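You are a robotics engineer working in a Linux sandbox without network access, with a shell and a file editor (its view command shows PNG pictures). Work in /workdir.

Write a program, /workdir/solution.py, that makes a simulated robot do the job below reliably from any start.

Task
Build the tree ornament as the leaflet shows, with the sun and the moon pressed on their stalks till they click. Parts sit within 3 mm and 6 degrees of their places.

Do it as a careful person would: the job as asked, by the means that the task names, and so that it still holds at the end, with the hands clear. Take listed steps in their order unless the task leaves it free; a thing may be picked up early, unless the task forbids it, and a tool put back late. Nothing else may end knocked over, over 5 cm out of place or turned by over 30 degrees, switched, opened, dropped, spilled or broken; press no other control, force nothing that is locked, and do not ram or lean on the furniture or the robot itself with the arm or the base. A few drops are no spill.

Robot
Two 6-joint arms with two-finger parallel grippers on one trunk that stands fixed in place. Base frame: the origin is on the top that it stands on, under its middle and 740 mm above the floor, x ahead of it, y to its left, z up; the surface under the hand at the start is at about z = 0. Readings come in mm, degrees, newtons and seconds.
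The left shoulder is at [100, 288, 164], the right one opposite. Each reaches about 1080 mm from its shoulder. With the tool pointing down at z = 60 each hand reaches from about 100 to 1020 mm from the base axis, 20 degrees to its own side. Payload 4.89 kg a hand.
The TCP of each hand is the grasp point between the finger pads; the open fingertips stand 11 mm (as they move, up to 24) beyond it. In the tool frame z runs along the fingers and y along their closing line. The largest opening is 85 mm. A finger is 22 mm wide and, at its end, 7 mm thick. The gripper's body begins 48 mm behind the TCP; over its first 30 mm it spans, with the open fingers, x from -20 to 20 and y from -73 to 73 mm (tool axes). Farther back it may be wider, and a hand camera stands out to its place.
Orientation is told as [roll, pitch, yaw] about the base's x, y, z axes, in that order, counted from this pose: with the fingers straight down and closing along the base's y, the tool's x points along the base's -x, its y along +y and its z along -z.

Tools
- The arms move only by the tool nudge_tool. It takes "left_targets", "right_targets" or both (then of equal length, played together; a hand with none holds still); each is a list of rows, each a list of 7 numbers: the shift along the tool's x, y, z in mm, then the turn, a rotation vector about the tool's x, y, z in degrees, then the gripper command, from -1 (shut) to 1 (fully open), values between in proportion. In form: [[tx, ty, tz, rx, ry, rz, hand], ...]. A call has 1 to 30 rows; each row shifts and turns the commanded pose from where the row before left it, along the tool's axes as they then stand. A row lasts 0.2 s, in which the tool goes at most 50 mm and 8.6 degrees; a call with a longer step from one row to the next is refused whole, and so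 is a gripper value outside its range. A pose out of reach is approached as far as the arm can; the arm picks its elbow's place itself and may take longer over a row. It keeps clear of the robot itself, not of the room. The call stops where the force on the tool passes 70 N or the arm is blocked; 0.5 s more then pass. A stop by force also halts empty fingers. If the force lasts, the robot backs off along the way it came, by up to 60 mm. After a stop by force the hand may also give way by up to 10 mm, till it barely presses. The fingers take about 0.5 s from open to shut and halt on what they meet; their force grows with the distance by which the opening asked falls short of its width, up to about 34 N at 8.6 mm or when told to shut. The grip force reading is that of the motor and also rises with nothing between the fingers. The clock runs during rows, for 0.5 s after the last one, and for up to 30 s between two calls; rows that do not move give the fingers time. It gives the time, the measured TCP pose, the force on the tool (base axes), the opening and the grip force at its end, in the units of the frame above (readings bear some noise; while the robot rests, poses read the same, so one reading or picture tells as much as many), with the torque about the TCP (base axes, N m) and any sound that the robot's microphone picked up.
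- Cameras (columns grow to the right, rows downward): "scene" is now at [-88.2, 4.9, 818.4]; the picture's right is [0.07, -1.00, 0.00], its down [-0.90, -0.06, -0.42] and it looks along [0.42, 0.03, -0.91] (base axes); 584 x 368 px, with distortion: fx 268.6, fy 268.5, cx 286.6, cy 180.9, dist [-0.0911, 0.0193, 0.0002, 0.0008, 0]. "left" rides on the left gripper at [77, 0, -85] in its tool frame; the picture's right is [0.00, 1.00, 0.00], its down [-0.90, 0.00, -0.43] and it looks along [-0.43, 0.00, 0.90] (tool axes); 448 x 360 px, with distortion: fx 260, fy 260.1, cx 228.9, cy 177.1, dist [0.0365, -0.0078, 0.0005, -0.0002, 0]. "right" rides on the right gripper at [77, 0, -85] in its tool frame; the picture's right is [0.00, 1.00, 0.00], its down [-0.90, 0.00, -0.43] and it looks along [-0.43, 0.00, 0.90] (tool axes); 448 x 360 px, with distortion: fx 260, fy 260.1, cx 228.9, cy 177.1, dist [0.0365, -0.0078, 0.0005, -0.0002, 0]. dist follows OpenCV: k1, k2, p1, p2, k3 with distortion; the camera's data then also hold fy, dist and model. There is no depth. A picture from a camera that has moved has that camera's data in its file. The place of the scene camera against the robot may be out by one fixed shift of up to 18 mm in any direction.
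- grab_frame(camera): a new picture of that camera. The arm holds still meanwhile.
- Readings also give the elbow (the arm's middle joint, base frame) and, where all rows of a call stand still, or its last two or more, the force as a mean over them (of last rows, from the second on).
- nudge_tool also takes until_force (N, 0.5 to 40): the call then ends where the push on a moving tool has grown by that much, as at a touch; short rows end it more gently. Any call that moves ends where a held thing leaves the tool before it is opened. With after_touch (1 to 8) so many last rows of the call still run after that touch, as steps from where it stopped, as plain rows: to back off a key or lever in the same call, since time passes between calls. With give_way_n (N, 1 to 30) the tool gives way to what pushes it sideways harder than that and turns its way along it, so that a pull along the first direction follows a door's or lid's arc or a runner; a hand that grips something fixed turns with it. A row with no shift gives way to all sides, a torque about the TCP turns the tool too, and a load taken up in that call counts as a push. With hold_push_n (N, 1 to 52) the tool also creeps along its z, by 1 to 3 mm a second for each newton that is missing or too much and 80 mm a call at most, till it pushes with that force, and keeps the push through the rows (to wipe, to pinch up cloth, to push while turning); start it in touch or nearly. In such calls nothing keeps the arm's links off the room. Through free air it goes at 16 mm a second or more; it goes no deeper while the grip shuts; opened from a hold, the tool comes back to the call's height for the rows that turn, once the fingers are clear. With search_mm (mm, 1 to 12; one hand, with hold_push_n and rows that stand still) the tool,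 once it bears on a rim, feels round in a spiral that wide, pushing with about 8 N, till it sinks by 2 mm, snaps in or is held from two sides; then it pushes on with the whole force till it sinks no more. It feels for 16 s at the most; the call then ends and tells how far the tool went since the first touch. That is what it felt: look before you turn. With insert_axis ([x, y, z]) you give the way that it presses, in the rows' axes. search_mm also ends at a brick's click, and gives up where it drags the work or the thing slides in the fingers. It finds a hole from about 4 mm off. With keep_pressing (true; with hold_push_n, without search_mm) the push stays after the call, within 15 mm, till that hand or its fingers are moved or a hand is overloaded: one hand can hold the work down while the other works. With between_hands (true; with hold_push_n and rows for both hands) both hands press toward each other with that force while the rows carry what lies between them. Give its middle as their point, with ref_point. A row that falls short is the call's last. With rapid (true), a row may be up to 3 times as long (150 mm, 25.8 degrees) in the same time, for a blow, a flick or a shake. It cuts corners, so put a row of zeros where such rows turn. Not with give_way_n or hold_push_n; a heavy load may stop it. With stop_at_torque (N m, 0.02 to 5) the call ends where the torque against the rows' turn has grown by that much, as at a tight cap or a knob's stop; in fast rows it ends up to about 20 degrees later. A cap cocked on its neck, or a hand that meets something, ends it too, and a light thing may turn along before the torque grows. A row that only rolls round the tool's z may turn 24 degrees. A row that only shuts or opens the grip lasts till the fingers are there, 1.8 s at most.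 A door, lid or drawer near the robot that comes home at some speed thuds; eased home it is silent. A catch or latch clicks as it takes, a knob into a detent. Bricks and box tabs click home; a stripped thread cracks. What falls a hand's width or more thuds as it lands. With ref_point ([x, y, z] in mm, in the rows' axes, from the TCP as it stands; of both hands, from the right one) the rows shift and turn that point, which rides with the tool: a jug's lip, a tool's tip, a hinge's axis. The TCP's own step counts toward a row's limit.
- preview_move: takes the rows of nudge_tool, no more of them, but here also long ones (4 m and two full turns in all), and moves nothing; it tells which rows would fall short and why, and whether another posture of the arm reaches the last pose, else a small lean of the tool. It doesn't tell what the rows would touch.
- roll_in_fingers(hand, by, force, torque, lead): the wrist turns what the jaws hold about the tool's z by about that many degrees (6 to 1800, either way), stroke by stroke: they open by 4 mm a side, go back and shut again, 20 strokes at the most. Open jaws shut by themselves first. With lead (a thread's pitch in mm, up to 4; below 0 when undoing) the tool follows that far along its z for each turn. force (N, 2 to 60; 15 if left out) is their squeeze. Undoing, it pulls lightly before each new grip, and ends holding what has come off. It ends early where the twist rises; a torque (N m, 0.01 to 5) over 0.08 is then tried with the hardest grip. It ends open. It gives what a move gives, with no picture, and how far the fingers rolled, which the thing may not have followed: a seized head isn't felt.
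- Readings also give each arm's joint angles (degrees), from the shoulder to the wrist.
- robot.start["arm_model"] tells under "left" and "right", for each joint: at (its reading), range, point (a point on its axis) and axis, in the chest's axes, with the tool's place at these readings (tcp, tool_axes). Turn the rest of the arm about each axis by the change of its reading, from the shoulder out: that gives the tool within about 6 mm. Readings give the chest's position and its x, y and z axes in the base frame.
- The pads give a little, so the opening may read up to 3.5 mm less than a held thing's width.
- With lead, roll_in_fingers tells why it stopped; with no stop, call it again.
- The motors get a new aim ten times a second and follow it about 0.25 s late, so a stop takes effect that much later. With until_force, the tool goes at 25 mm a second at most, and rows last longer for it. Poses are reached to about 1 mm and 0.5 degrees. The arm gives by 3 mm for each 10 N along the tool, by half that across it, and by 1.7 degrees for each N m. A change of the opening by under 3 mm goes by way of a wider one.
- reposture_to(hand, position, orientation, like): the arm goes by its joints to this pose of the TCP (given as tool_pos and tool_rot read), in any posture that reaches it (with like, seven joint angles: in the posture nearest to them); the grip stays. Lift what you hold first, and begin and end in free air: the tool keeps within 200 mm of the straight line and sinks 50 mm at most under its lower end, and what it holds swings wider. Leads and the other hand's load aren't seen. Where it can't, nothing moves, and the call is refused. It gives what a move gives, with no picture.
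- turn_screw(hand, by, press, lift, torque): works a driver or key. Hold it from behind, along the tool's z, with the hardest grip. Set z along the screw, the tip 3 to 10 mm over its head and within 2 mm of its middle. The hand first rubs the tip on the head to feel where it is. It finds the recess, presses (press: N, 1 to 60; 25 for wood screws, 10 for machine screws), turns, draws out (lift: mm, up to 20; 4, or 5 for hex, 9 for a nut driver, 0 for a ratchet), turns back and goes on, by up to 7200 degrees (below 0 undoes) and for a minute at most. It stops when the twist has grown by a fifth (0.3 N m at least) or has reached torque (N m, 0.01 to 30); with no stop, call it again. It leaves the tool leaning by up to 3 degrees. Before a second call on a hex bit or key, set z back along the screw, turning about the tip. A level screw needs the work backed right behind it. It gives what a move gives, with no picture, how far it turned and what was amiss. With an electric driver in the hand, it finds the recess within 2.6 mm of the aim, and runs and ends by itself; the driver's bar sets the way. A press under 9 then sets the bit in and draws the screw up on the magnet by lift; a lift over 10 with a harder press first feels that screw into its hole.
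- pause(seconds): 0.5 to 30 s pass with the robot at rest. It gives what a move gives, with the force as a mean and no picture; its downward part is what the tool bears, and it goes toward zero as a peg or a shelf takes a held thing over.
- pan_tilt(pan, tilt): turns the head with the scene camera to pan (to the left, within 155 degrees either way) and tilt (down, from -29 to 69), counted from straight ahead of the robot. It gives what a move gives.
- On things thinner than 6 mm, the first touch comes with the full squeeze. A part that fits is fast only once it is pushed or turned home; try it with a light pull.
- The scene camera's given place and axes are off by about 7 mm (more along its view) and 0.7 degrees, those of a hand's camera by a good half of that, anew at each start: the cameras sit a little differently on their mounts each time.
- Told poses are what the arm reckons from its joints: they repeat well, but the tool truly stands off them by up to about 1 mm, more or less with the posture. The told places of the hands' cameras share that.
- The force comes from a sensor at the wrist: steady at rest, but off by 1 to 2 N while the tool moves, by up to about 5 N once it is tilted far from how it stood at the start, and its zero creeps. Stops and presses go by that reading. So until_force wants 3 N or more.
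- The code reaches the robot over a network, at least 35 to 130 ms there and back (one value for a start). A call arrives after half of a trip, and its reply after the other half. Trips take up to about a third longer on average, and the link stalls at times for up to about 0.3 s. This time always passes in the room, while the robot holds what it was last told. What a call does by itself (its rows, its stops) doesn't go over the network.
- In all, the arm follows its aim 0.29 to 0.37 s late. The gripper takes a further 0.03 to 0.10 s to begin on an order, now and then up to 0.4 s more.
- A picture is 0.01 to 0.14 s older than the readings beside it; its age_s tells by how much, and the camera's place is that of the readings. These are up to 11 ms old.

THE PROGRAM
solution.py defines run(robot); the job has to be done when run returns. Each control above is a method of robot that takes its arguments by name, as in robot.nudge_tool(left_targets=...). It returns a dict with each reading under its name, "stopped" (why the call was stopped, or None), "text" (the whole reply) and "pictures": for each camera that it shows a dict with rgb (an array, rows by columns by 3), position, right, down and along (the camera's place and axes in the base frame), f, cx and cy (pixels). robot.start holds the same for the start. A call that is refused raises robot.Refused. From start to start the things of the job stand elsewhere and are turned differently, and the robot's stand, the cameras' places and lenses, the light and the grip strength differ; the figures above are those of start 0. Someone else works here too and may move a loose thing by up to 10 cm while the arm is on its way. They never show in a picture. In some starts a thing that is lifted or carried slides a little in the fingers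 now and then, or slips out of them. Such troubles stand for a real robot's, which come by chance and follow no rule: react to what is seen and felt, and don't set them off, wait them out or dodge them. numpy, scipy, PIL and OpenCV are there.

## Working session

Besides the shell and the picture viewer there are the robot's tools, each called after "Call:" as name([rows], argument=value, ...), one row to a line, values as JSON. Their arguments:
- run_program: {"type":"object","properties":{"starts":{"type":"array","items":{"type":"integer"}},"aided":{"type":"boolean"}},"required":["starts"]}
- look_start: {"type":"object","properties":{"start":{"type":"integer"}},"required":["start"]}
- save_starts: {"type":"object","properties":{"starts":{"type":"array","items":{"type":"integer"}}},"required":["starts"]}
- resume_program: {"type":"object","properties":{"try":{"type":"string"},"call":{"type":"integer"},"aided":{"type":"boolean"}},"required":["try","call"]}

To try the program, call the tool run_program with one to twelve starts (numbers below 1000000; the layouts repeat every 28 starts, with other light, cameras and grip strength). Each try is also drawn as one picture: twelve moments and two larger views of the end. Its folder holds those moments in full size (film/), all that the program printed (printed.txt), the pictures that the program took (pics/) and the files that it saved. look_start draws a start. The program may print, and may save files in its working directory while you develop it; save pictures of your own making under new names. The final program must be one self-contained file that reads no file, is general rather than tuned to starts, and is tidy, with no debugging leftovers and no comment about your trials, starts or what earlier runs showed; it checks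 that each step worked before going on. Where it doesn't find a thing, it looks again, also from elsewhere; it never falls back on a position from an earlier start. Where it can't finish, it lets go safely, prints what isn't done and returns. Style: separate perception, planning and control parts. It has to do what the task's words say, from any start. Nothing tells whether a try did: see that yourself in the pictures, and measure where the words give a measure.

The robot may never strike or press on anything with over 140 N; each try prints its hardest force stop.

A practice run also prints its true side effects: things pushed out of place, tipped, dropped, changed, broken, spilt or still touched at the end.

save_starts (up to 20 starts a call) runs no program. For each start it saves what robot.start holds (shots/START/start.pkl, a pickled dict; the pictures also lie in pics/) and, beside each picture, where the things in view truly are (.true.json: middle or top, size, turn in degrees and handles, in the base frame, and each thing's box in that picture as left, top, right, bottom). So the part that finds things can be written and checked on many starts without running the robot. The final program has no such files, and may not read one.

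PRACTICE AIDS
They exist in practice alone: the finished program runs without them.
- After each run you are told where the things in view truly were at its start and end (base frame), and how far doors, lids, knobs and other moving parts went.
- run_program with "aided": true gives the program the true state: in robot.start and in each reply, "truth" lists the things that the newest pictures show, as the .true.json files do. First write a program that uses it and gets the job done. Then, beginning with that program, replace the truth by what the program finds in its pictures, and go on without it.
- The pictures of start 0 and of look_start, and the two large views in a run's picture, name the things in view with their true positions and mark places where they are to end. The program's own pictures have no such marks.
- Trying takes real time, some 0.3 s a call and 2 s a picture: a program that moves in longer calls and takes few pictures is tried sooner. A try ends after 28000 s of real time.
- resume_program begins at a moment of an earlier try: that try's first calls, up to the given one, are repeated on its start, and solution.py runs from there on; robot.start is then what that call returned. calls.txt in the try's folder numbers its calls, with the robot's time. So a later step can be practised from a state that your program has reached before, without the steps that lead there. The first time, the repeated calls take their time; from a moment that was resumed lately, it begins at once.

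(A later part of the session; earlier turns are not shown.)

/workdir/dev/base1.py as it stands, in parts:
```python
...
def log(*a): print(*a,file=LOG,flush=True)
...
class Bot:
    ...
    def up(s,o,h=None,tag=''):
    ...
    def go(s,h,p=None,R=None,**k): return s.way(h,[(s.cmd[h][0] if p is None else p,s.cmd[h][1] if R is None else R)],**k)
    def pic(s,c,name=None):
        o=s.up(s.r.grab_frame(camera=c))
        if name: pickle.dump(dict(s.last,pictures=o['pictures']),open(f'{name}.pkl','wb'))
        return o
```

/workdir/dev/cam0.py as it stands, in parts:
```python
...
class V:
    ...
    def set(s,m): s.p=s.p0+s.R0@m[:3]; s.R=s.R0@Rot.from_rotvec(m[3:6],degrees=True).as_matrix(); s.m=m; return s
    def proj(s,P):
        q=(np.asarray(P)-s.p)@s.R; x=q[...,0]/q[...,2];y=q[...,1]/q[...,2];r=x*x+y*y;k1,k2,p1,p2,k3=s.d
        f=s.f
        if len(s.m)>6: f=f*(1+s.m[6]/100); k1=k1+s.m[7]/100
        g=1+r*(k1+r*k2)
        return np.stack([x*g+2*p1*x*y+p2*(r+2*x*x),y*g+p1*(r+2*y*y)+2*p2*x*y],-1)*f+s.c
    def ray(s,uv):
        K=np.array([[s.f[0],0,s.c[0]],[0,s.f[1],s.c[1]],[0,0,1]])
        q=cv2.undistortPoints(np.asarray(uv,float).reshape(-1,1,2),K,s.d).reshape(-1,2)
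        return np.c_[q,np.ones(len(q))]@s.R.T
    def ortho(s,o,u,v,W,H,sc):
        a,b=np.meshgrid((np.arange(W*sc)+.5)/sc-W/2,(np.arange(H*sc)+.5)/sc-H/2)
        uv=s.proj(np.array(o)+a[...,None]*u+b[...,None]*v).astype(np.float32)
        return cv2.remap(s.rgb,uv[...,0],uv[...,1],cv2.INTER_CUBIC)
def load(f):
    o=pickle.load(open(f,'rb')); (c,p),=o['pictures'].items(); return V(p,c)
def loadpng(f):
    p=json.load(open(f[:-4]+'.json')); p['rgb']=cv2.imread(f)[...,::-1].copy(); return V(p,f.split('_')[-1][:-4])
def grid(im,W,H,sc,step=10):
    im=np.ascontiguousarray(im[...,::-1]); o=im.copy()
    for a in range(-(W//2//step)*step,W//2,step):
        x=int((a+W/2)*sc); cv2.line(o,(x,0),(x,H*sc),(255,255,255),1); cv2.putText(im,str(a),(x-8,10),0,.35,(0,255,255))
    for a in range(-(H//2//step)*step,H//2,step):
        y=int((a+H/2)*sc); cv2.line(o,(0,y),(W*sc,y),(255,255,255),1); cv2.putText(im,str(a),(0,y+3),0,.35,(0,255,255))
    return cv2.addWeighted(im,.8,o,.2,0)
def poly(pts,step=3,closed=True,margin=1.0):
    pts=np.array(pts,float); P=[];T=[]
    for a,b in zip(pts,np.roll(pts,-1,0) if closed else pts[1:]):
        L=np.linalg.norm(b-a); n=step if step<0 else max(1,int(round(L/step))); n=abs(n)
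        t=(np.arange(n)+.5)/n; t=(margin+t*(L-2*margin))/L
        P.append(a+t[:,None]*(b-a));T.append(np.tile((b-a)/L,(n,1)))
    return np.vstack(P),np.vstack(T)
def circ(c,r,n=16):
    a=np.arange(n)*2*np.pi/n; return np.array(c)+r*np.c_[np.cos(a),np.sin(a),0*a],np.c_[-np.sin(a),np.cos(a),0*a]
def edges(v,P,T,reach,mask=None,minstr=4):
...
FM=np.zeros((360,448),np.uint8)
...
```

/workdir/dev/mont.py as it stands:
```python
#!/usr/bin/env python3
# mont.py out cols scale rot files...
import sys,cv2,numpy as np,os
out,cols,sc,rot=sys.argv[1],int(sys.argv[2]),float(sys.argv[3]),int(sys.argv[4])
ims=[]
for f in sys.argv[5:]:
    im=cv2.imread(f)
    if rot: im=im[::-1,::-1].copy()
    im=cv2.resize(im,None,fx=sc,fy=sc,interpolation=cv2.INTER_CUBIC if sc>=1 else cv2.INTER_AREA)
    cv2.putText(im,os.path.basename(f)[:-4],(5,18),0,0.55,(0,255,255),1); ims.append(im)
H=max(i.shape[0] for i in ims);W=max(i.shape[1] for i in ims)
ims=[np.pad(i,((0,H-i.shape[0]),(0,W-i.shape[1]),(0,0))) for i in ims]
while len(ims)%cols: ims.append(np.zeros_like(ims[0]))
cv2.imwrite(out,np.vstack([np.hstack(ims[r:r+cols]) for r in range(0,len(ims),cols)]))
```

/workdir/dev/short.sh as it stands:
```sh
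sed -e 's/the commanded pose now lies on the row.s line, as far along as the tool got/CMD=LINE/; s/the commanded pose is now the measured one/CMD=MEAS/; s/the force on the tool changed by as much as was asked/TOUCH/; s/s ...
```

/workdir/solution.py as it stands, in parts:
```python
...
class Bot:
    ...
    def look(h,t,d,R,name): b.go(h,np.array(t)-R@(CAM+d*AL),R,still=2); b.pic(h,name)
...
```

Call:
run_program(starts=[6], aided=true)

```text
start 6: the program ran to its end; ended at 183 s after 114 calls; force stops 0; side effects: none; picture: runs/008_start6/film.png
truly, at the start (base frame, mm): tall wooden tree half middle [385.0, 180.0, 66.0], turned -90.0 degrees; green resin tree half middle [385.0, -240.0, 72.0], turned -90.0 degrees; short wooden tree half middle [195.0, 180.0, 53.0], turned -90.0 degrees; teal resin tree half middle [195.0, -240.0, 54.0], turned -90.0 degrees; tall wooden tree half middle [290.0, 180.0, 66.0], turned -90.0 degrees; green resin tree half middle [290.0, -240.0, 72.0], turned -90.0 degrees; long walnut stalk middle [245.0, -325.0, 86.0], turned -90.0 degrees; short walnut stalk middle [245.0, 265.0, 66.0], turned -90.0 degrees; orange sun ball middle [83.0, 77.0, 17.0], turned 95.0 degrees; white moon ball middle [404.0, 87.0, 27.0], turned 18.0 degrees; ornament leaflet middle [554.0, -65.0, 133.0], turned -87.0 degrees; red t-shirt middle [568.0, 377.0, 31.0], its own corners (two of the hem, then the upper outer ends) [[645.0, 384.0, 1.0], [573.0, 374.0, 1.0], [517.0, 478.0, 1.0], [622.0, 302.0, 1.0]], the middle of its top edge [483.0, 401.0, 5.0], 20% lying open; blue ornament base middle [287.0, -30.0, 28.0], turned -90.0 degrees; ornament parts board middle [285.0, -30.0, 15.0], turned -90.0 degrees
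truly, at the end (base frame, mm): tall wooden tree half middle [385.0, 180.0, 66.0], turned -90.0 degrees; green resin tree half middle [385.0, -240.0, 72.0], turned -90.0 degrees; short wooden tree half middle [197.0, 180.0, 53.0], turned -90.0 degrees; teal resin tree half middle [195.0, -240.0, 54.0], turned -90.0 degrees; tall wooden tree half middle [290.0, 180.0, 66.0], turned -90.0 degrees; green resin tree half middle [290.0, -240.0, 72.0], turned -90.0 degrees; long walnut stalk middle [245.0, -325.0, 86.0], turned -90.0 degrees; short walnut stalk middle [245.0, 265.0, 66.0], turned -90.0 degrees; orange sun ball middle [83.0, 77.0, 17.0], turned 96.0 degrees; white moon ball middle [404.0, 86.0, 27.0], turned 18.0 degrees; blue ornament base middle [287.0, -30.0, 28.0], turned -90.0 degrees; ornament leaflet middle [554.0, -65.0, 133.0], turned -87.0 degrees; ornament parts board middle [285.0, -30.0, 15.0], turned -90.0 degrees; red t-shirt middle [568.0, 377.0, 31.0], its own corners (two of the hem, then the upper outer ends) [[645.0, 384.0, 1.0], [573.0, 374.0, 1.0], [517.0, 478.0, 1.0], [622.0, 302.0, 1.0]], the middle of its top edge [483.0, 401.0, 5.0], 20% lying open
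```

```bash
cd /workdir; R=runs/008_start6; grep -i -E "short|stop" $R/log.txt | sh dev/short.sh | cut -c1-330
cat > dev/unpk.py <<'E'
import pickle,cv2,glob,sys
for f in glob.glob(sys.argv[1]+'/*.pkl'):
    o=pickle.load(open(f,'rb'))
    for c,p in o['pictures'].items(): cv2.imwrite(f[:-4]+'.png',p['rgb'][...,::-1])
E
python3 dev/unpk.py $R; dev/mont.py v/a.png 4 1 1 $R/{mast1,mast2,pin,tall_own,sun_own,sun_face-70,sun_face-45,grip_-90_0,moon_own,moon_face-70,moon_face-45,grip_0_85}.png
```

```text
63  l 97.1 [290.3,180.6,127.4] [0,0,-90] F [-0.3,0.9,1.3] op 6.0 21.4  stop@6 TOUCH; CMD=LINE
113  l 182.4 [284.4,263.7,159.7] [-1,-34.9,-177.3] F [0.6,-1.2,0.1] op 85.2 0.1  left hand out of reach,approached as far as the arm can: row 5 (row 5: joint 6 at its end (1 is at the shoulder); short by 21.0 mm and 5.0 degrees)
```

View /workdir/v/a.png

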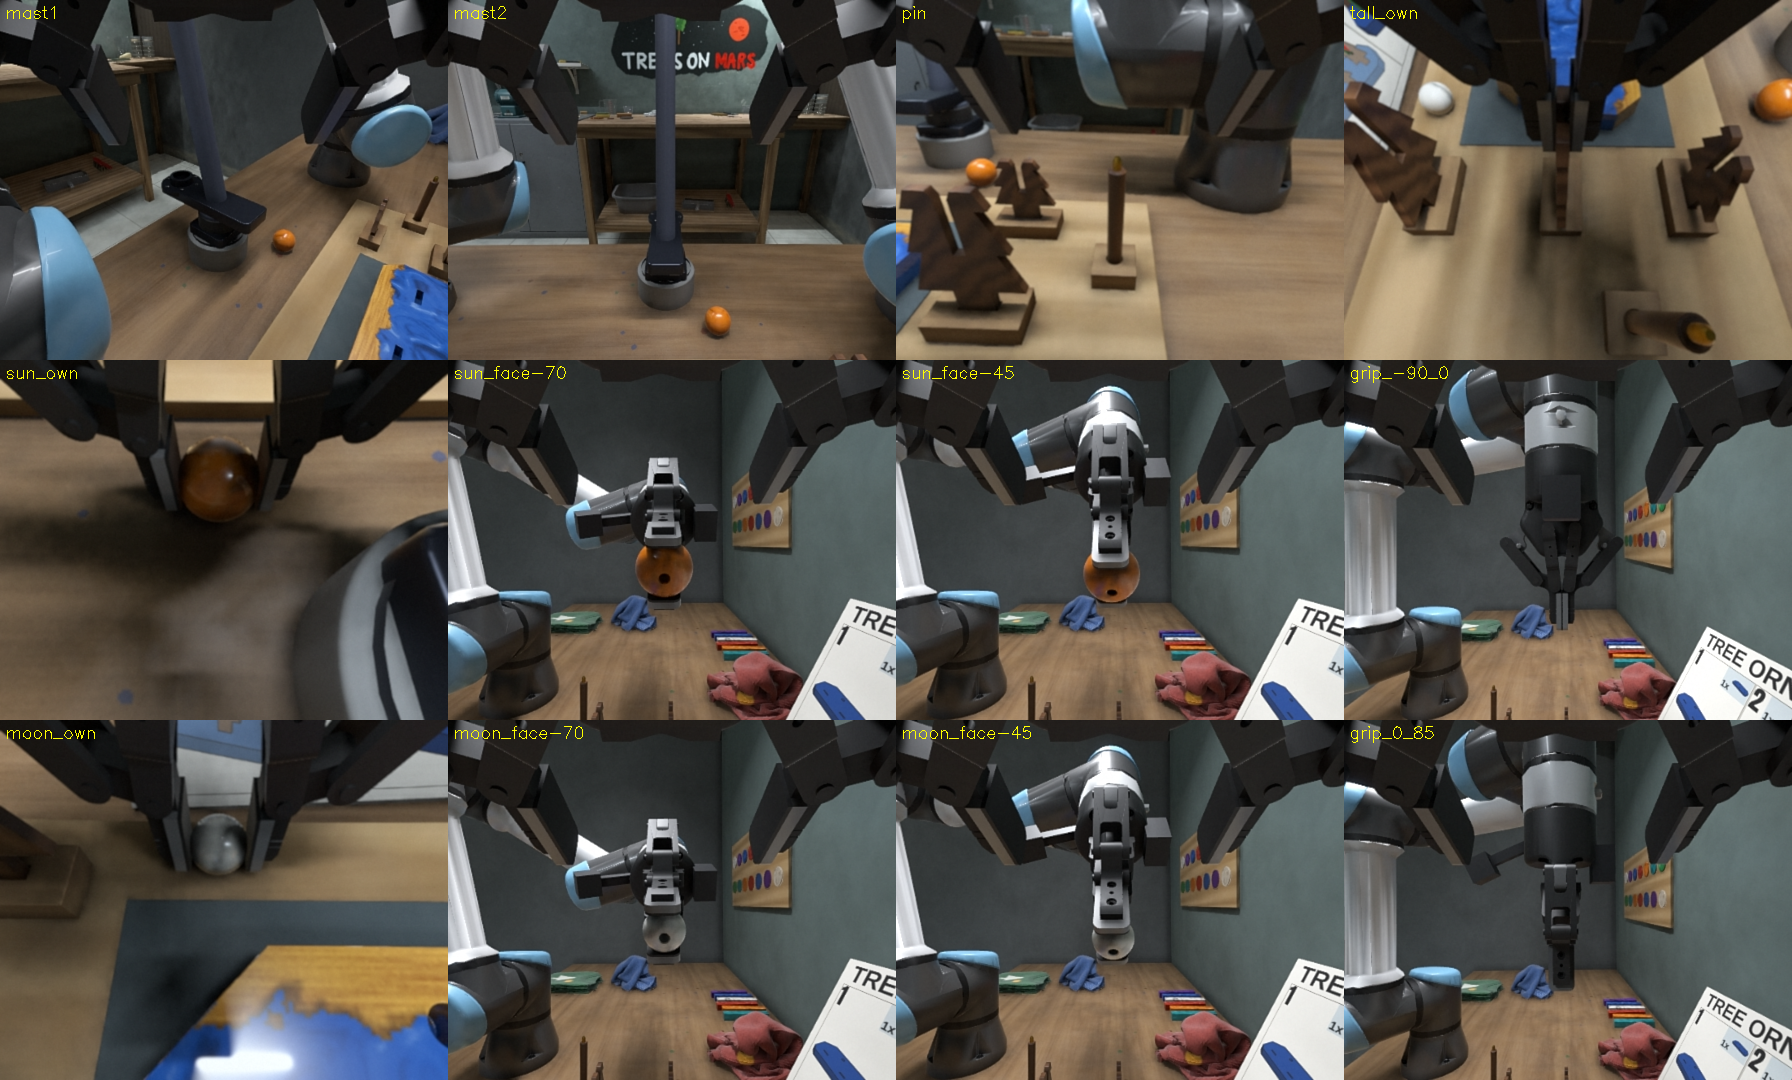

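```bash
cd /workdir/dev; cat >> cam0.py <<'E'
def basemodel():
    z=40;o=[(-62,125),(-40,145),(25,140),(66,100)];o=[(x,y,z) for x,y in o]+[(x,-y,z) for x,y in o[::-1]]
    L=[poly(o,-20),circ((42,48,z),6.25),circ((42,-48,z),6.25)]
    for x,y in((-18,95),(-18,-95),(-26,0)): L.append(poly([(x-3.3,y-12.3,z),(x+3.3,y-12.3,z),(x+3.3,y+12.3,z),(x-3.3,y+12.3,z)],-5,margin=1.5))
    L.append(poly([(-95,-160,15.5),(95,-160,15.5),(95,160,15.5),(-95,160,15.5)],-30))
    return np.vstack([a for a,b in L]),np.vstack([b for a,b in L]),np.array(o,float)
def calib(fs,B):
    vs=[load(f) for f in fs];P,T,o=basemodel();x=np.zeros(10);sig=np.array([4,4,4,.6,.6,.6,5,5,2,2])
    world=lambda P,b:P@Rot.from_euler('z',b[2],degrees=True).as_matrix().T+[B[0]+b[0],B[1]+b[1],b[3]]
    for reach in(10,6,3,2,2):
        obs=[]
        for v in vs:
            v.set(x[:6]);W=world(P,x[6:]);q,n,ok=edges(v,W,T,reach,FM);ou=v.proj(world(o,x[6:])).astype(np.float32)
            ok&=np.array([p[2]>30 or cv2.pointPolygonTest(ou,tuple(map(float,u)),True)<-reach-3 for p,u in zip(P,v.proj(W))]);obs.append((q,n,ok))
        x=least_squares(lambda x:np.concatenate([((v.set(x[:6]).proj(world(P[ok],x[6:]))-q[ok])*n[ok]).sum(1) for v,(q,n,ok) in zip(vs,obs)]+[x/sig*.3]),x,loss='cauchy',f_scale=reach/6).x
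    return x
E
cat > t4.py <<'E'
from cam0 import *
np.set_printoptions(precision=1,suppress=True)
R='../runs/008_start6/'
x=calib(glob.glob(R+'cal_r*.pkl'),[285,-30]);xl=calib(glob.glob(R+'cal_l*.pkl'),[285,-30]);print(x,xl)
g=lambda im,p=.55:(255*(im/255)**p).astype(np.uint8)
X,Y,Z=np.eye(3);ims=[]
for n in('0_85','-90_85','-90_50','-90_20'):
    v=load(R+f'grip_{n}.pkl').set(x[:6]);ims.append(grid(g(v.ortho([380,14,330+50],X,-Z,220,180,2)),220,180,2,20))
top=np.hstack(ims);ims=[]
for n,c,u in(('tall_face',[380,17,375-111+60],X),('short_face',[380,17,375-88+60],X),('green',[382,-240,74],-Y),('teal',[192,-240,74],-Y)):
    v=load(R+f'{n}.pkl').set(x[:6]);ims.append(grid(g(v.ortho(c,u,-Z,72,130,5)),72,130,5))
v=load(R+'pin.pkl').set(xl[:6]);a=grid(g(v.ortho([245,265,110],Y,-Z,32,32,10)),32,32,10,5)
v=load(R+'moon_face-70.pkl').set(x[:6]);b=grid(g(v.ortho([380,-5,312],X,-Z,32,33,10)),32,33,10,5)
ims.append(np.vstack([a,b]))
cv2.imwrite('../v/a.png',np.vstack([top,np.hstack(ims)]))
def hit(v,u,w,ax,val): r=v.ray([447-u,359-w])[0]; return v.p+r*(val-v.p[ax])/r[ax]
v=load(R+'mast2.pkl').set(x[:6]);print('pole',hit(v,207,120,0,0),hit(v,227,120,0,0),'foot',hit(v,190,275,0,0),hit(v,246,275,0,0),hit(v,217,310,2,0))
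v1=load(R+'mast1.pkl').set(x[:6])
def tri(a,b):
    A=np.zeros((3,3));c=np.zeros(3)
    for vv,(u,w) in((v1,a),(v,b)):
        r=vv.ray([447-u,359-w])[0];r/=np.linalg.norm(r);M=np.eye(3)-np.outer(r,r);A+=M;c+=M@vv.p
    return np.linalg.solve(A,c)
print('bracket',tri((249,224),(198,263)),tri((266,209),(237,263)),hit(v1,166,175,1,0))
v=load(R+'pin.pkl').set(xl[:6]);print('stalk holder',hit(v,195,276,2,30)-[245,265,0],hit(v,241,276,2,30)-[245,265,0],hit(v,239,243,2,30)-[245,265,0],'tree holder',hit(v,22,330,2,30)-[290,180,0],hit(v,124,332,2,30)-[290,180,0],hit(v,139,289,2,30)-[290,180,0])
v=load(R+'grip_0_85.pkl').set(x[:6]);print('wall/table edge',hit(v,272,242,2,0),hit(v,345,290,2,0))
v=loadpng('../runs/004_start0/pics/034_right.png');print('table corner',hit(v,447-408,359-359+0,2,0) if 0 else hit(v,408,89,2,0),hit(v,446,128,2,0))
E
python3 t4.py
```

```text
[-1.1  1.7 -7.6 -0.3  0.   0.2  0.2  0.3  0.1 -0.5] [ 1.  -1.2  0.3 -0.2 -0.4 -0.2  0.7 -0.5 -0.3 -0.4]
pole [  0.  -14.4 298.3] [  0.   14.4 298.4] foot [  0.  -47.8  29.2] [ 0.  51.6 29.3] [48.7  0.3 -0. ]
bracket [ 75.8 -26.4 110. ] [ 68.7  28.4 102.8] [-120.3    0.   104.5]
stalk holder [ 18.4 -17.2  30. ] [16.7 16.6 30. ] [-18.3  16.5  30. ] tree holder [ 16.5 -28.8  30. ] [15.9 30.6 30. ] [-13.7  30.4  30. ]
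wall/table edge [ 740.7 1505.5    0. ] [844.1 720.5   0. ]
table corner [ 643.4 -563.2    0. ] [ 502.9 -550.4    0. ]
```

View /workdir/v/a.png

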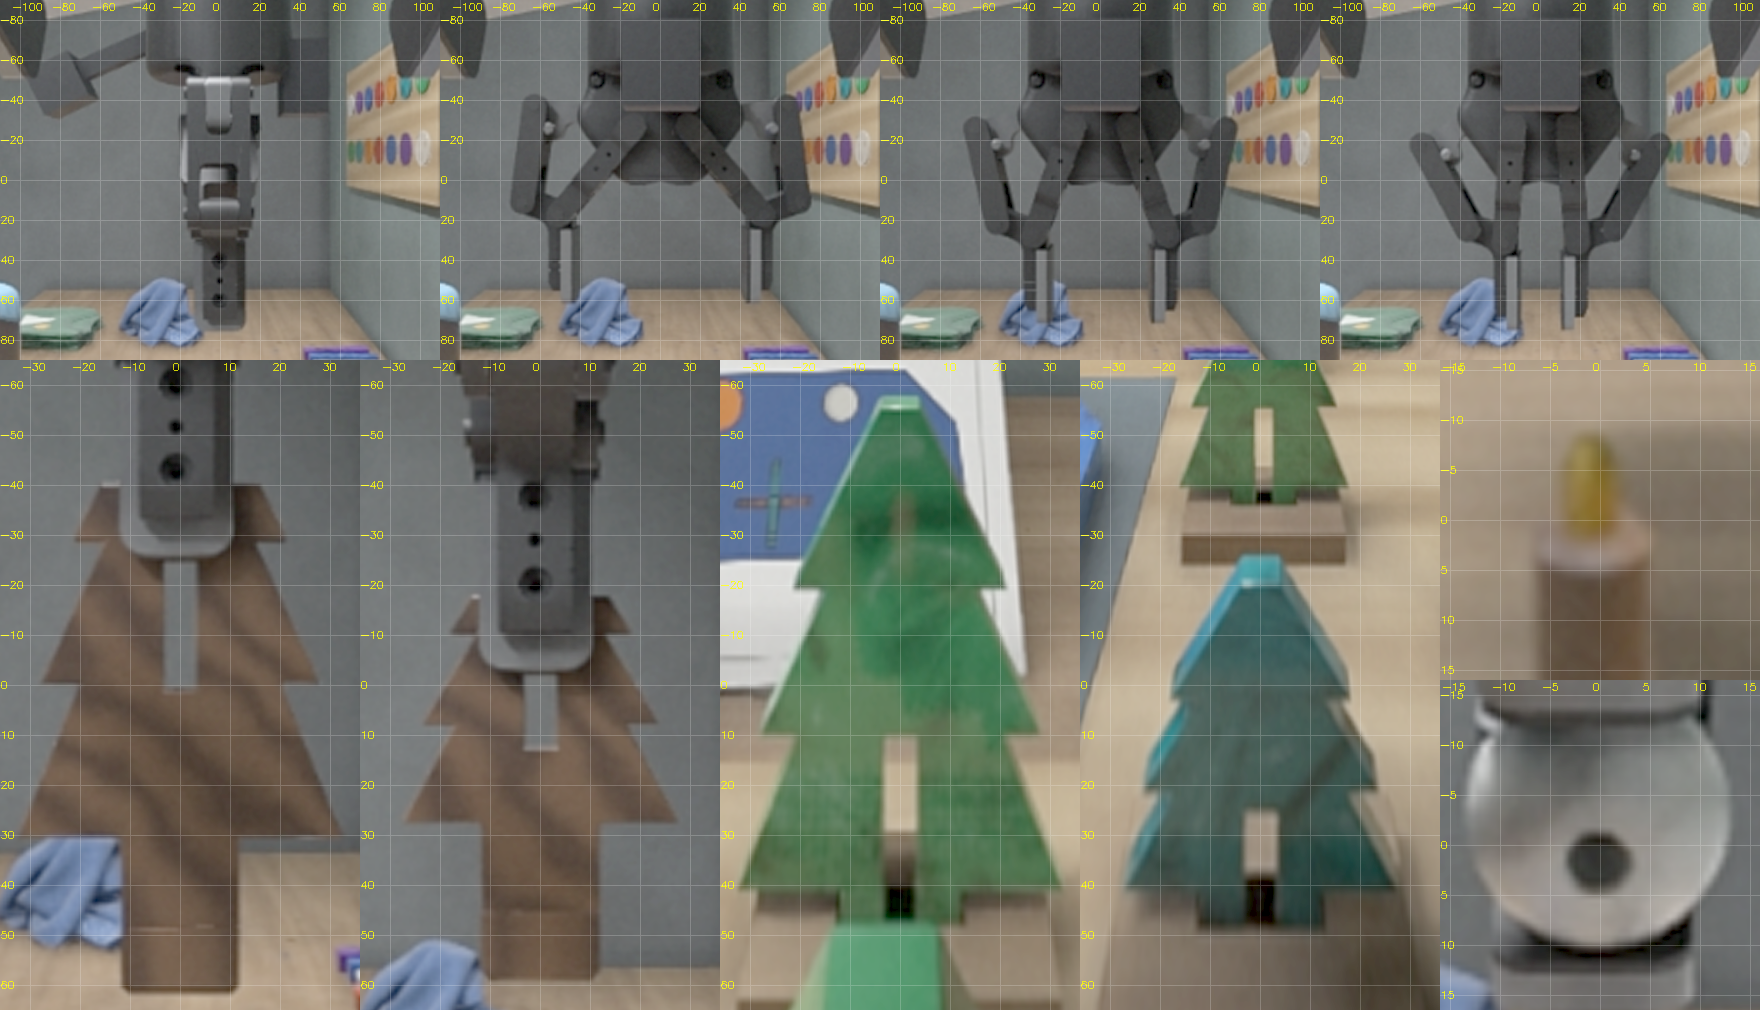

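```bash
cd /workdir; mkdir -p src; cat > src/a_geometry.py <<'E'
"""Builds the tree ornament in the leaflet's order: stalks, sun and moon, wooden halves, resin halves.

Sections: geometry, the kit, the robot's body, perception, planning, control, the job.
Lengths are in mm, angles in degrees, forces in N. A pose is a 4 x 4 matrix, in the robot's base
frame unless said otherwise.
"""
from dataclasses import dataclass

import cv2
import numpy as np
from numpy.linalg import inv, norm
from scipy.sparse.csgraph import dijkstra
from scipy.spatial.transform import Rotation


class Setback(Exception):
    """A step did not work; it may work after a new look."""


# ======================================================================================
# Geometry
# ======================================================================================

X, Y, Z = np.eye(3)


def unit(vector):
    return vector / (norm(vector, axis=-1, keepdims=True) + 1e-12)


def shift(offset):
    """The pose (or poses) that moves by an offset."""
    offset = np.asarray(offset, float)
    pose = np.tile(np.eye(4), offset.shape[:-1] + (1, 1))
    pose[..., :3, 3] = offset
    return pose


def turn(axis, angle=1.0):
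    """The pose (or poses) that turns by the rotation vector axis * angle."""
    vector = np.asarray(angle, float)[..., None] * axis
    pose = shift(np.zeros(vector.shape))
    pose[..., :3, :3] = Rotation.from_rotvec(vector, degrees=True).as_matrix()
    return pose


def turn_onto(source, target):
    """The shortest turn that takes one direction to another."""
    axis = np.cross(source, target)
    return turn(unit(axis) if norm(axis) > 1e-9 else X, angle_between(source, target))


def angle_between(a, b):
    return np.degrees(np.arccos(np.clip(np.sum(unit(a) * unit(b), axis=-1), -1, 1)))


def place(pose):
    return pose[..., :3, 3]


def z_axis(pose):
    return pose[..., :3, 2]


def attitude(pose):
    """A pose without its shift."""
    return shift(-place(pose)) @ pose


def rotation_vector(pose):
    return Rotation.from_matrix(pose[..., :3, :3]).as_rotvec(degrees=True)


def apply(pose, points):
    """Points (n x 3) carried by a pose, or by each of several poses."""
    return np.asarray(points, float) @ np.swapaxes(pose[..., :3, :3], -1, -2) + pose[..., None, :3, 3]


def ring(radius, count):
    """Points and tangents round a circle in the x-y plane."""
    angle = np.arange(count) * 2 * np.pi / count
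    spokes = np.c_[np.cos(angle), np.sin(angle), np.zeros(count)]
    return radius * spokes, np.cross(Z, spokes)


def border(corners, spacing):
    """Points and tangents along the sides of a closed polygon."""
    corners = np.asarray(corners, float)
    points, tangents = [], []
    for a, b in zip(corners, np.roll(corners, -1, axis=0)):
        count = max(1, round(norm(b - a) / spacing))
        points.append(np.linspace(a, b, count + 2)[1:-1])
        tangents.append(np.tile(unit(b - a), (count, 1)))
    return np.vstack(points), np.vstack(tangents)


def joined(curves):
    return tuple(np.vstack(arrays) for arrays in zip(*curves))


def rectangle(middle, half_x, half_y):
    return np.array([(-1, -1, 0), (1, -1, 0), (1, 1, 0), (-1, 1, 0)]) * (half_x, half_y, 0) + middle


@dataclass
class Solid:
    """A box, swollen on all sides by a radius: a block, a capsule or a sphere."""
    pose: np.ndarray
    half: np.ndarray
    radius: float = 0.0

    def at(self, pose):
        return Solid(pose @ self.pose, self.half, self.radius)

    def local(self, points):
        return (points - place(self.pose)) @ self.pose[:3, :3]

    def distance(self, points):
        beyond = np.maximum(np.abs(self.local(points)) - self.half, 0)
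        return np.sqrt(np.einsum("...i,...i", beyond, beyond)) - self.radius

    def hides(self, eye, points):
        """Whether the box round this solid cuts the line from the eye to each point."""
        start = self.local(eye)
        span = self.local(points) - start + 1e-9
        size = self.half + self.radius
        near, far = (-size - start) / span, (size - start) / span
        enters, leaves = np.minimum(near, far).max(axis=-1), np.maximum(near, far).min(axis=-1)
        return np.maximum(enters, 0) < np.minimum(leaves, 0.995)


def block(low, high, radius=0.0):
    low, high = np.array(low, float), np.array(high, float)
    return Solid(shift((low + high) / 2), (high - low) / 2, radius)


def capsule(a, b, radius):
    a, b = np.array(a, float), np.array(b, float)
    return Solid(shift((a + b) / 2) @ turn_onto(Z, b - a), Z * norm(b - a) / 2, radius)


def hidden(solids, eye, points):
    covered = np.zeros(np.broadcast_shapes(np.shape(eye), np.shape(points))[:-1], bool)
    for solid in solids:
        covered |= solid.hides(eye, points)
    return covered


def gap_to(solids, centres, radii):
    """The least distance between any solid and any sphere, for each set of spheres."""
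    return np.min([(solid.distance(centres) - radii).min(axis=-1) for solid in solids], axis=0)


def segment_distance(points, a, b):
    span = b - a
    share = np.sum((points - a) * span, axis=-1) / np.sum(span * span, axis=-1)
    return norm(points - a - np.clip(share, 0, 1)[..., None] * span, axis=-1)


E
cat > src/c_body.py <<'E'
# ======================================================================================
# The robot's body
# ======================================================================================

HANDS = ("right", "left")
POINTING_DOWN = turn(Y, 180)
WIDE_OPEN = 85.0
CAMERA_PLACE = np.array([77.0, 0, -85])
CLEAR_SIGHT = unit(np.array([-0.30, 0, 0.95]))      # a line of sight that passes the fingers
MAST = [capsule((0, 0, 0), (0, 0, 900), 15), capsule((0, 0, -20), (0, 0, 25), 52),
        capsule((0, 0, 40), (0, 0, 70), 42), block((-120, -28, 85), (76, 28, 112)),
        block((-140, -60, 740), (40, 60, 920))]


def fingertip(opening):
    """How far the fingertips stand beyond the TCP."""
    return np.sqrt(57.0 ** 2 - (opening / 2 - 5) ** 2) - 32.2


def gripper_spheres(opening):
    """Rows of x, y, z, radius in the tool frame that cover the gripper and its camera."""
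    pad, tip = opening / 2, fingertip(opening)
    knuckle = np.linspace((pad + 22, tip - 52), (55 + opening / 14, tip - 95), 4)
    finger = [(x, pad + 3.7, tip - 3, 4) for x in (-8, 0, 8)]
    finger += [(x, pad + 6.7, tip - back, 7.5) for x in (-5, 5) for back in (12, 21, 30, 39)]
    finger += [(x, y, z, 12.5) for x in (-7, 7) for y, z in [(pad + 9, tip - 50), *knuckle]]
    body = [(0, y, -70, 22) for y in (-22, 0, 22)] + [(0, 0, z, 41) for z in (-114, -140, -170)]
    fittings = [(79, 0, -97, 24), (52, 0, -115, 13), (-40, 0, -102, 28)]
    return np.vstack([finger, np.array(finger) * (1, -1, 1, 1), body, fittings])


class Kinematics:
    """One six-joint arm in its elbow-up posture. All methods work on arrays of postures."""
    UPPER_ARM, FOREARM, WRIST_SIDE, WRIST, HAND = 425.0, 392.0, 134.0, 100.0, 242.0
    LOW = np.array([-165.0, -85, 15, -60, 20, -171])
    HIGH = np.array([165.0, 100, 161, 265, 160, 171])

    def __init__(self, hand, readings):
        self.side = 1 if hand == "right" else -1
        self.shoulder = np.add(readings["arm_model"][hand]["point"][0], readings["chest position"])

    def _wrist_frame(self, heading, pitch, roll):
        return turn(Z, heading) @ turn(Y, pitch) @ turn(X, roll) @ POINTING_DOWN

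    def forward(self, joints):
        """The tool's poses, and the links from the foot out as capsules (end, end, radius)."""
        pan, lift, elbow, bend, twist, spin = np.atleast_2d(joints).T
        heading = turn(Z, self.side * pan)
        inward = self.side * heading[:, :3, 1]
        upper, fore, link = (z_axis(heading @ turn(Y, angle))
                             for angle in (lift, lift + elbow, lift + elbow - bend + 90))
        shoulder = np.broadcast_to(self.shoulder, inward.shape)
        knee = shoulder + self.UPPER_ARM * upper
        cuff = knee + self.FOREARM * fore
        wrist = cuff + self.WRIST_SIDE * inward + self.WRIST * link
        tool = self._wrist_frame(self.side * pan, lift + elbow - bend, self.side * (90 - twist))
        tool = shift(wrist + self.HAND * z_axis(tool)) @ tool @ turn(Z, self.side * spin)
        links = [(shoulder - 160 * Z, shoulder - 150 * Z, 76),
                 (shoulder - 100 * Z, shoulder + 20 * Z, 60),
                 (shoulder + 38 * inward, shoulder + 158 * inward, 60),
                 (shoulder + 138 * inward, knee + 138 * inward, 50),
                 (knee + 27 * inward, knee + 147 * inward, 55),
                 (knee + 7 * inward, cuff + 7 * inward, 38),
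                 (cuff - 13 * inward, cuff + 127 * inward, 40),
                 (wrist - 120 * link, wrist, 40),
                 (wrist - 20 * z_axis(tool), wrist + 60 * z_axis(tool), 40)]
        return tool, links

    def inverse(self, tools):
        """Joint angles for the tool's poses, and which of them the joints allow."""
        tools = np.reshape(tools, (-1, 4, 4))
        x, y, z = (place(tools) - self.HAND * z_axis(tools) - self.shoulder).T
        out = np.sqrt(np.maximum(x * x + y * y - self.WRIST_SIDE ** 2, 0))
        heading = np.degrees(np.arctan2(y, x) - self.side * np.arctan2(self.WRIST_SIDE, out))
        along = z_axis(turn(Z, -heading) @ tools)
        roll = np.degrees(np.arcsin(np.clip(along[:, 1], -1, 1)))
        pitch = np.arctan2(-along[:, 0], -along[:, 2])
        reach, height = out - self.WRIST * np.cos(pitch), z + self.WRIST * np.sin(pitch)
        a, b = self.UPPER_ARM, self.FOREARM
        elbow = np.arccos(np.clip((reach ** 2 + height ** 2 - a * a - b * b) / (2 * a * b), -1, 1))
        lift = np.arctan2(reach, height) - np.arctan2(b * np.sin(elbow), a + b * np.cos(elbow))
        lift, elbow, pitch = np.degrees([lift, elbow, pitch])
        rest = inv(self._wrist_frame(heading, pitch, roll)) @ tools
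        spin = np.degrees(np.arctan2(rest[:, 1, 0], rest[:, 0, 0]))
        joints = np.c_[self.side * heading, lift, elbow, lift + elbow - pitch,
                       90 - self.side * roll, self.side * spin]
        return joints, (out > 70) & np.all((joints > self.LOW) & (joints < self.HIGH), axis=1)


E
cat src/a_geometry.py src/c_body.py dev/base1.py - > solution.py <<'E'
PARK=np.array([-150,-25,115,90,90,0.])
def rel(ps): 
    d=inv(ps[:-1])@ps[1:]; return np.c_[place(d),rotation_vector(d)]
def run(robot):
    b=Bot(robot); K={h:Kinematics(h,robot.start) for h in HANDS}
    def T(h):
        p,R=b.pose(h); M=shift(p); M[:3,:3]=R; return M
    def joint_move(h,q):
        q0=K[h].inverse(T(h))[0][0]; log(h,q0,b.last[h+'_joint angles'])
        for n in range(2,100):
            r=rel(K[h].forward(np.linspace(q0,q,n))[0])
            if norm(r[:,:3],axis=1).max()<48 and norm(r[:,3:],axis=1).max()<8.4: break
        rows=np.c_[r,np.full(len(r),.2)].tolist()
        for i in range(0,len(rows),30): b.up(robot.nudge_tool(**{h+'_targets':rows[i:i+30]}),h)
    for h in HANDS:
        b.go(h,b.pose(h)[0]*[1,1,0]+[0,0,400]); joint_move(h,PARK)
    o=robot.pan_tilt(pan=0,tilt=66); b.pic('scene','scene')
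    rng=np.random.default_rng(int(robot.start['left_tool_pos'][0])); data=[]
    for h in HANDS:
        k=K[h]; hub=k.inverse(shift([300,-k.side*120,330])@POINTING_DOWN)[0][0]; joint_move(h,hub); n=0
        while n<150:
            p=np.array([rng.uniform(-20,260),-k.side*rng.uniform(-250,380),rng.uniform(25,160)])
            G=shift(p)@turn(unit(np.r_[rng.normal(size=2),0]),rng.uniform(0,35))@turn(Z,rng.uniform(-180,180))@POINTING_DOWN
            q,ok=k.inverse(G)
            if not ok[0]: continue
            ps=k.forward(np.linspace(hub,q[0],9))[0]; n+=1
            o=robot.preview_move(**{h+'_targets':np.c_[rel(ps),np.full(8,.2)].tolist()}); data.append((h,ps,o['text']))
        joint_move(h,PARK)
    pickle.dump(data,open('prev.dat','wb'))
E
```

```text
(no output)
```

Call:
run_program(starts=[8,12], aided=true)

```text
start 8: the program ran to its end; ended at 72 s after 311 calls; force stops 0; side effects: none; picture: runs/009_start8/film.png
truly, at the start (base frame, mm): tall wooden tree half middle [385.0, 180.0, 66.0], turned -90.0 degrees; green resin tree half middle [385.0, -240.0, 72.0], turned -90.0 degrees; short wooden tree half middle [195.0, 180.0, 53.0], turned -90.0 degrees; teal resin tree half middle [195.0, -240.0, 54.0], turned -90.0 degrees; tall wooden tree half middle [290.0, 180.0, 66.0], turned -90.0 degrees; green resin tree half middle [290.0, -240.0, 72.0], turned -90.0 degrees; long walnut stalk middle [245.0, -325.0, 86.0], turned -90.0 degrees; short walnut stalk middle [245.0, 265.0, 66.0], turned -90.0 degrees; white moon ball middle [338.0, -212.0, 27.0], turned -103.0 degrees; ornament leaflet middle [559.0, -64.0, 133.0], turned -90.0 degrees; red t-shirt middle [568.0, 377.0, 31.0], its own corners (two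 of the hem, then the upper outer ends) [[645.0, 384.0, 1.0], [573.0, 374.0, 1.0], [517.0, 478.0, 1.0], [622.0, 302.0, 1.0]], the middle of its top edge [483.0, 401.0, 5.0], 20% lying open; blue ornament base middle [287.0, -30.0, 28.0], turned -90.0 degrees; ornament parts board middle [285.0, -30.0, 15.0], turned -90.0 degrees
truly, at the end (base frame, mm): tall wooden tree half middle [385.0, 180.0, 66.0], turned -90.0 degrees; green resin tree half middle [385.0, -240.0, 72.0], turned -90.0 degrees; short wooden tree half middle [195.0, 180.0, 53.0], turned -90.0 degrees; teal resin tree half middle [195.0, -240.0, 54.0], turned -90.0 degrees; tall wooden tree half middle [290.0, 180.0, 66.0], turned -90.0 degrees; green resin tree half middle [290.0, -240.0, 72.0], turned -90.0 degrees; long walnut stalk middle [252.0, -326.0, 86.0], turned -89.0 degrees; short walnut stalk middle [245.0, 265.0, 66.0], turned -90.0 degrees; orange sun ball middle [192.0, 319.0, 17.0], turned -108.0 degrees; white moon ball middle [338.0, -212.0, 27.0], turned -103.0 degrees

start 12: the program ran to its end; ended at 65 s after 311 calls; force stops 0; side effects: none; picture: runs/009_start12/film.png
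truly, at the start (base frame, mm): tall wooden tree half middle [385.0, 180.0, 66.0], turned -90.0 degrees; green resin tree half middle [385.0, -240.0, 72.0], turned -90.0 degrees; short wooden tree half middle [195.0, 180.0, 53.0], turned -90.0 degrees; teal resin tree half middle [195.0, -240.0, 54.0], turned -90.0 degrees; tall wooden tree half middle [290.0, 180.0, 66.0], turned -90.0 degrees; green resin tree half middle [290.0, -240.0, 72.0], turned -90.0 degrees; long walnut stalk middle [245.0, -325.0, 86.0], turned -90.0 degrees; short walnut stalk middle [245.0, 265.0, 66.0], turned -90.0 degrees; white moon ball middle [392.0, -40.0, 27.0], turned -171.0 degrees; ornament leaflet middle [559.0, -70.0, 133.0], turned -92.0 degrees; red t-shirt middle [568.0, 377.0, 31.0], its own corners (two of the hem, then the upper outer ends) [[645.0, 384.0, 1.0], [573.0, 374.0, 1.0], [517.0, 478.0, 1.0], [622.0, 302.0, 1.0]], the middle of its top edge [483.0, 401.0, 5.0], 20% lying open; blue ornament base middle [287.0, -30.0, 28.0], turned -90.0 degrees; ornament parts board middle [285.0, -30.0, 15.0], turned -90.0 degrees
truly, at the end (base frame, mm): tall wooden tree half middle [385.0, 180.0, 66.0], turned -90.0 degrees; green resin tree half middle [385.0, -240.0, 72.0], turned -90.0 degrees; short wooden tree half middle [195.0, 180.0, 53.0], turned -90.0 degrees; teal resin tree half middle [195.0, -240.0, 54.0], turned -90.0 degrees; tall wooden tree half middle [290.0, 180.0, 66.0], turned -90.0 degrees; green resin tree half middle [290.0, -240.0, 72.0], turned -90.0 degrees; long walnut stalk middle [252.0, -326.0, 86.0], turned -90.0 degrees; short walnut stalk middle [245.0, 265.0, 66.0], turned -90.0 degrees; orange sun ball middle [189.0, 299.0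, 31.0], turned 101.0 degrees; white moon ball middle [392.0, -40.0, 27.0], turned -171.0 degrees
```

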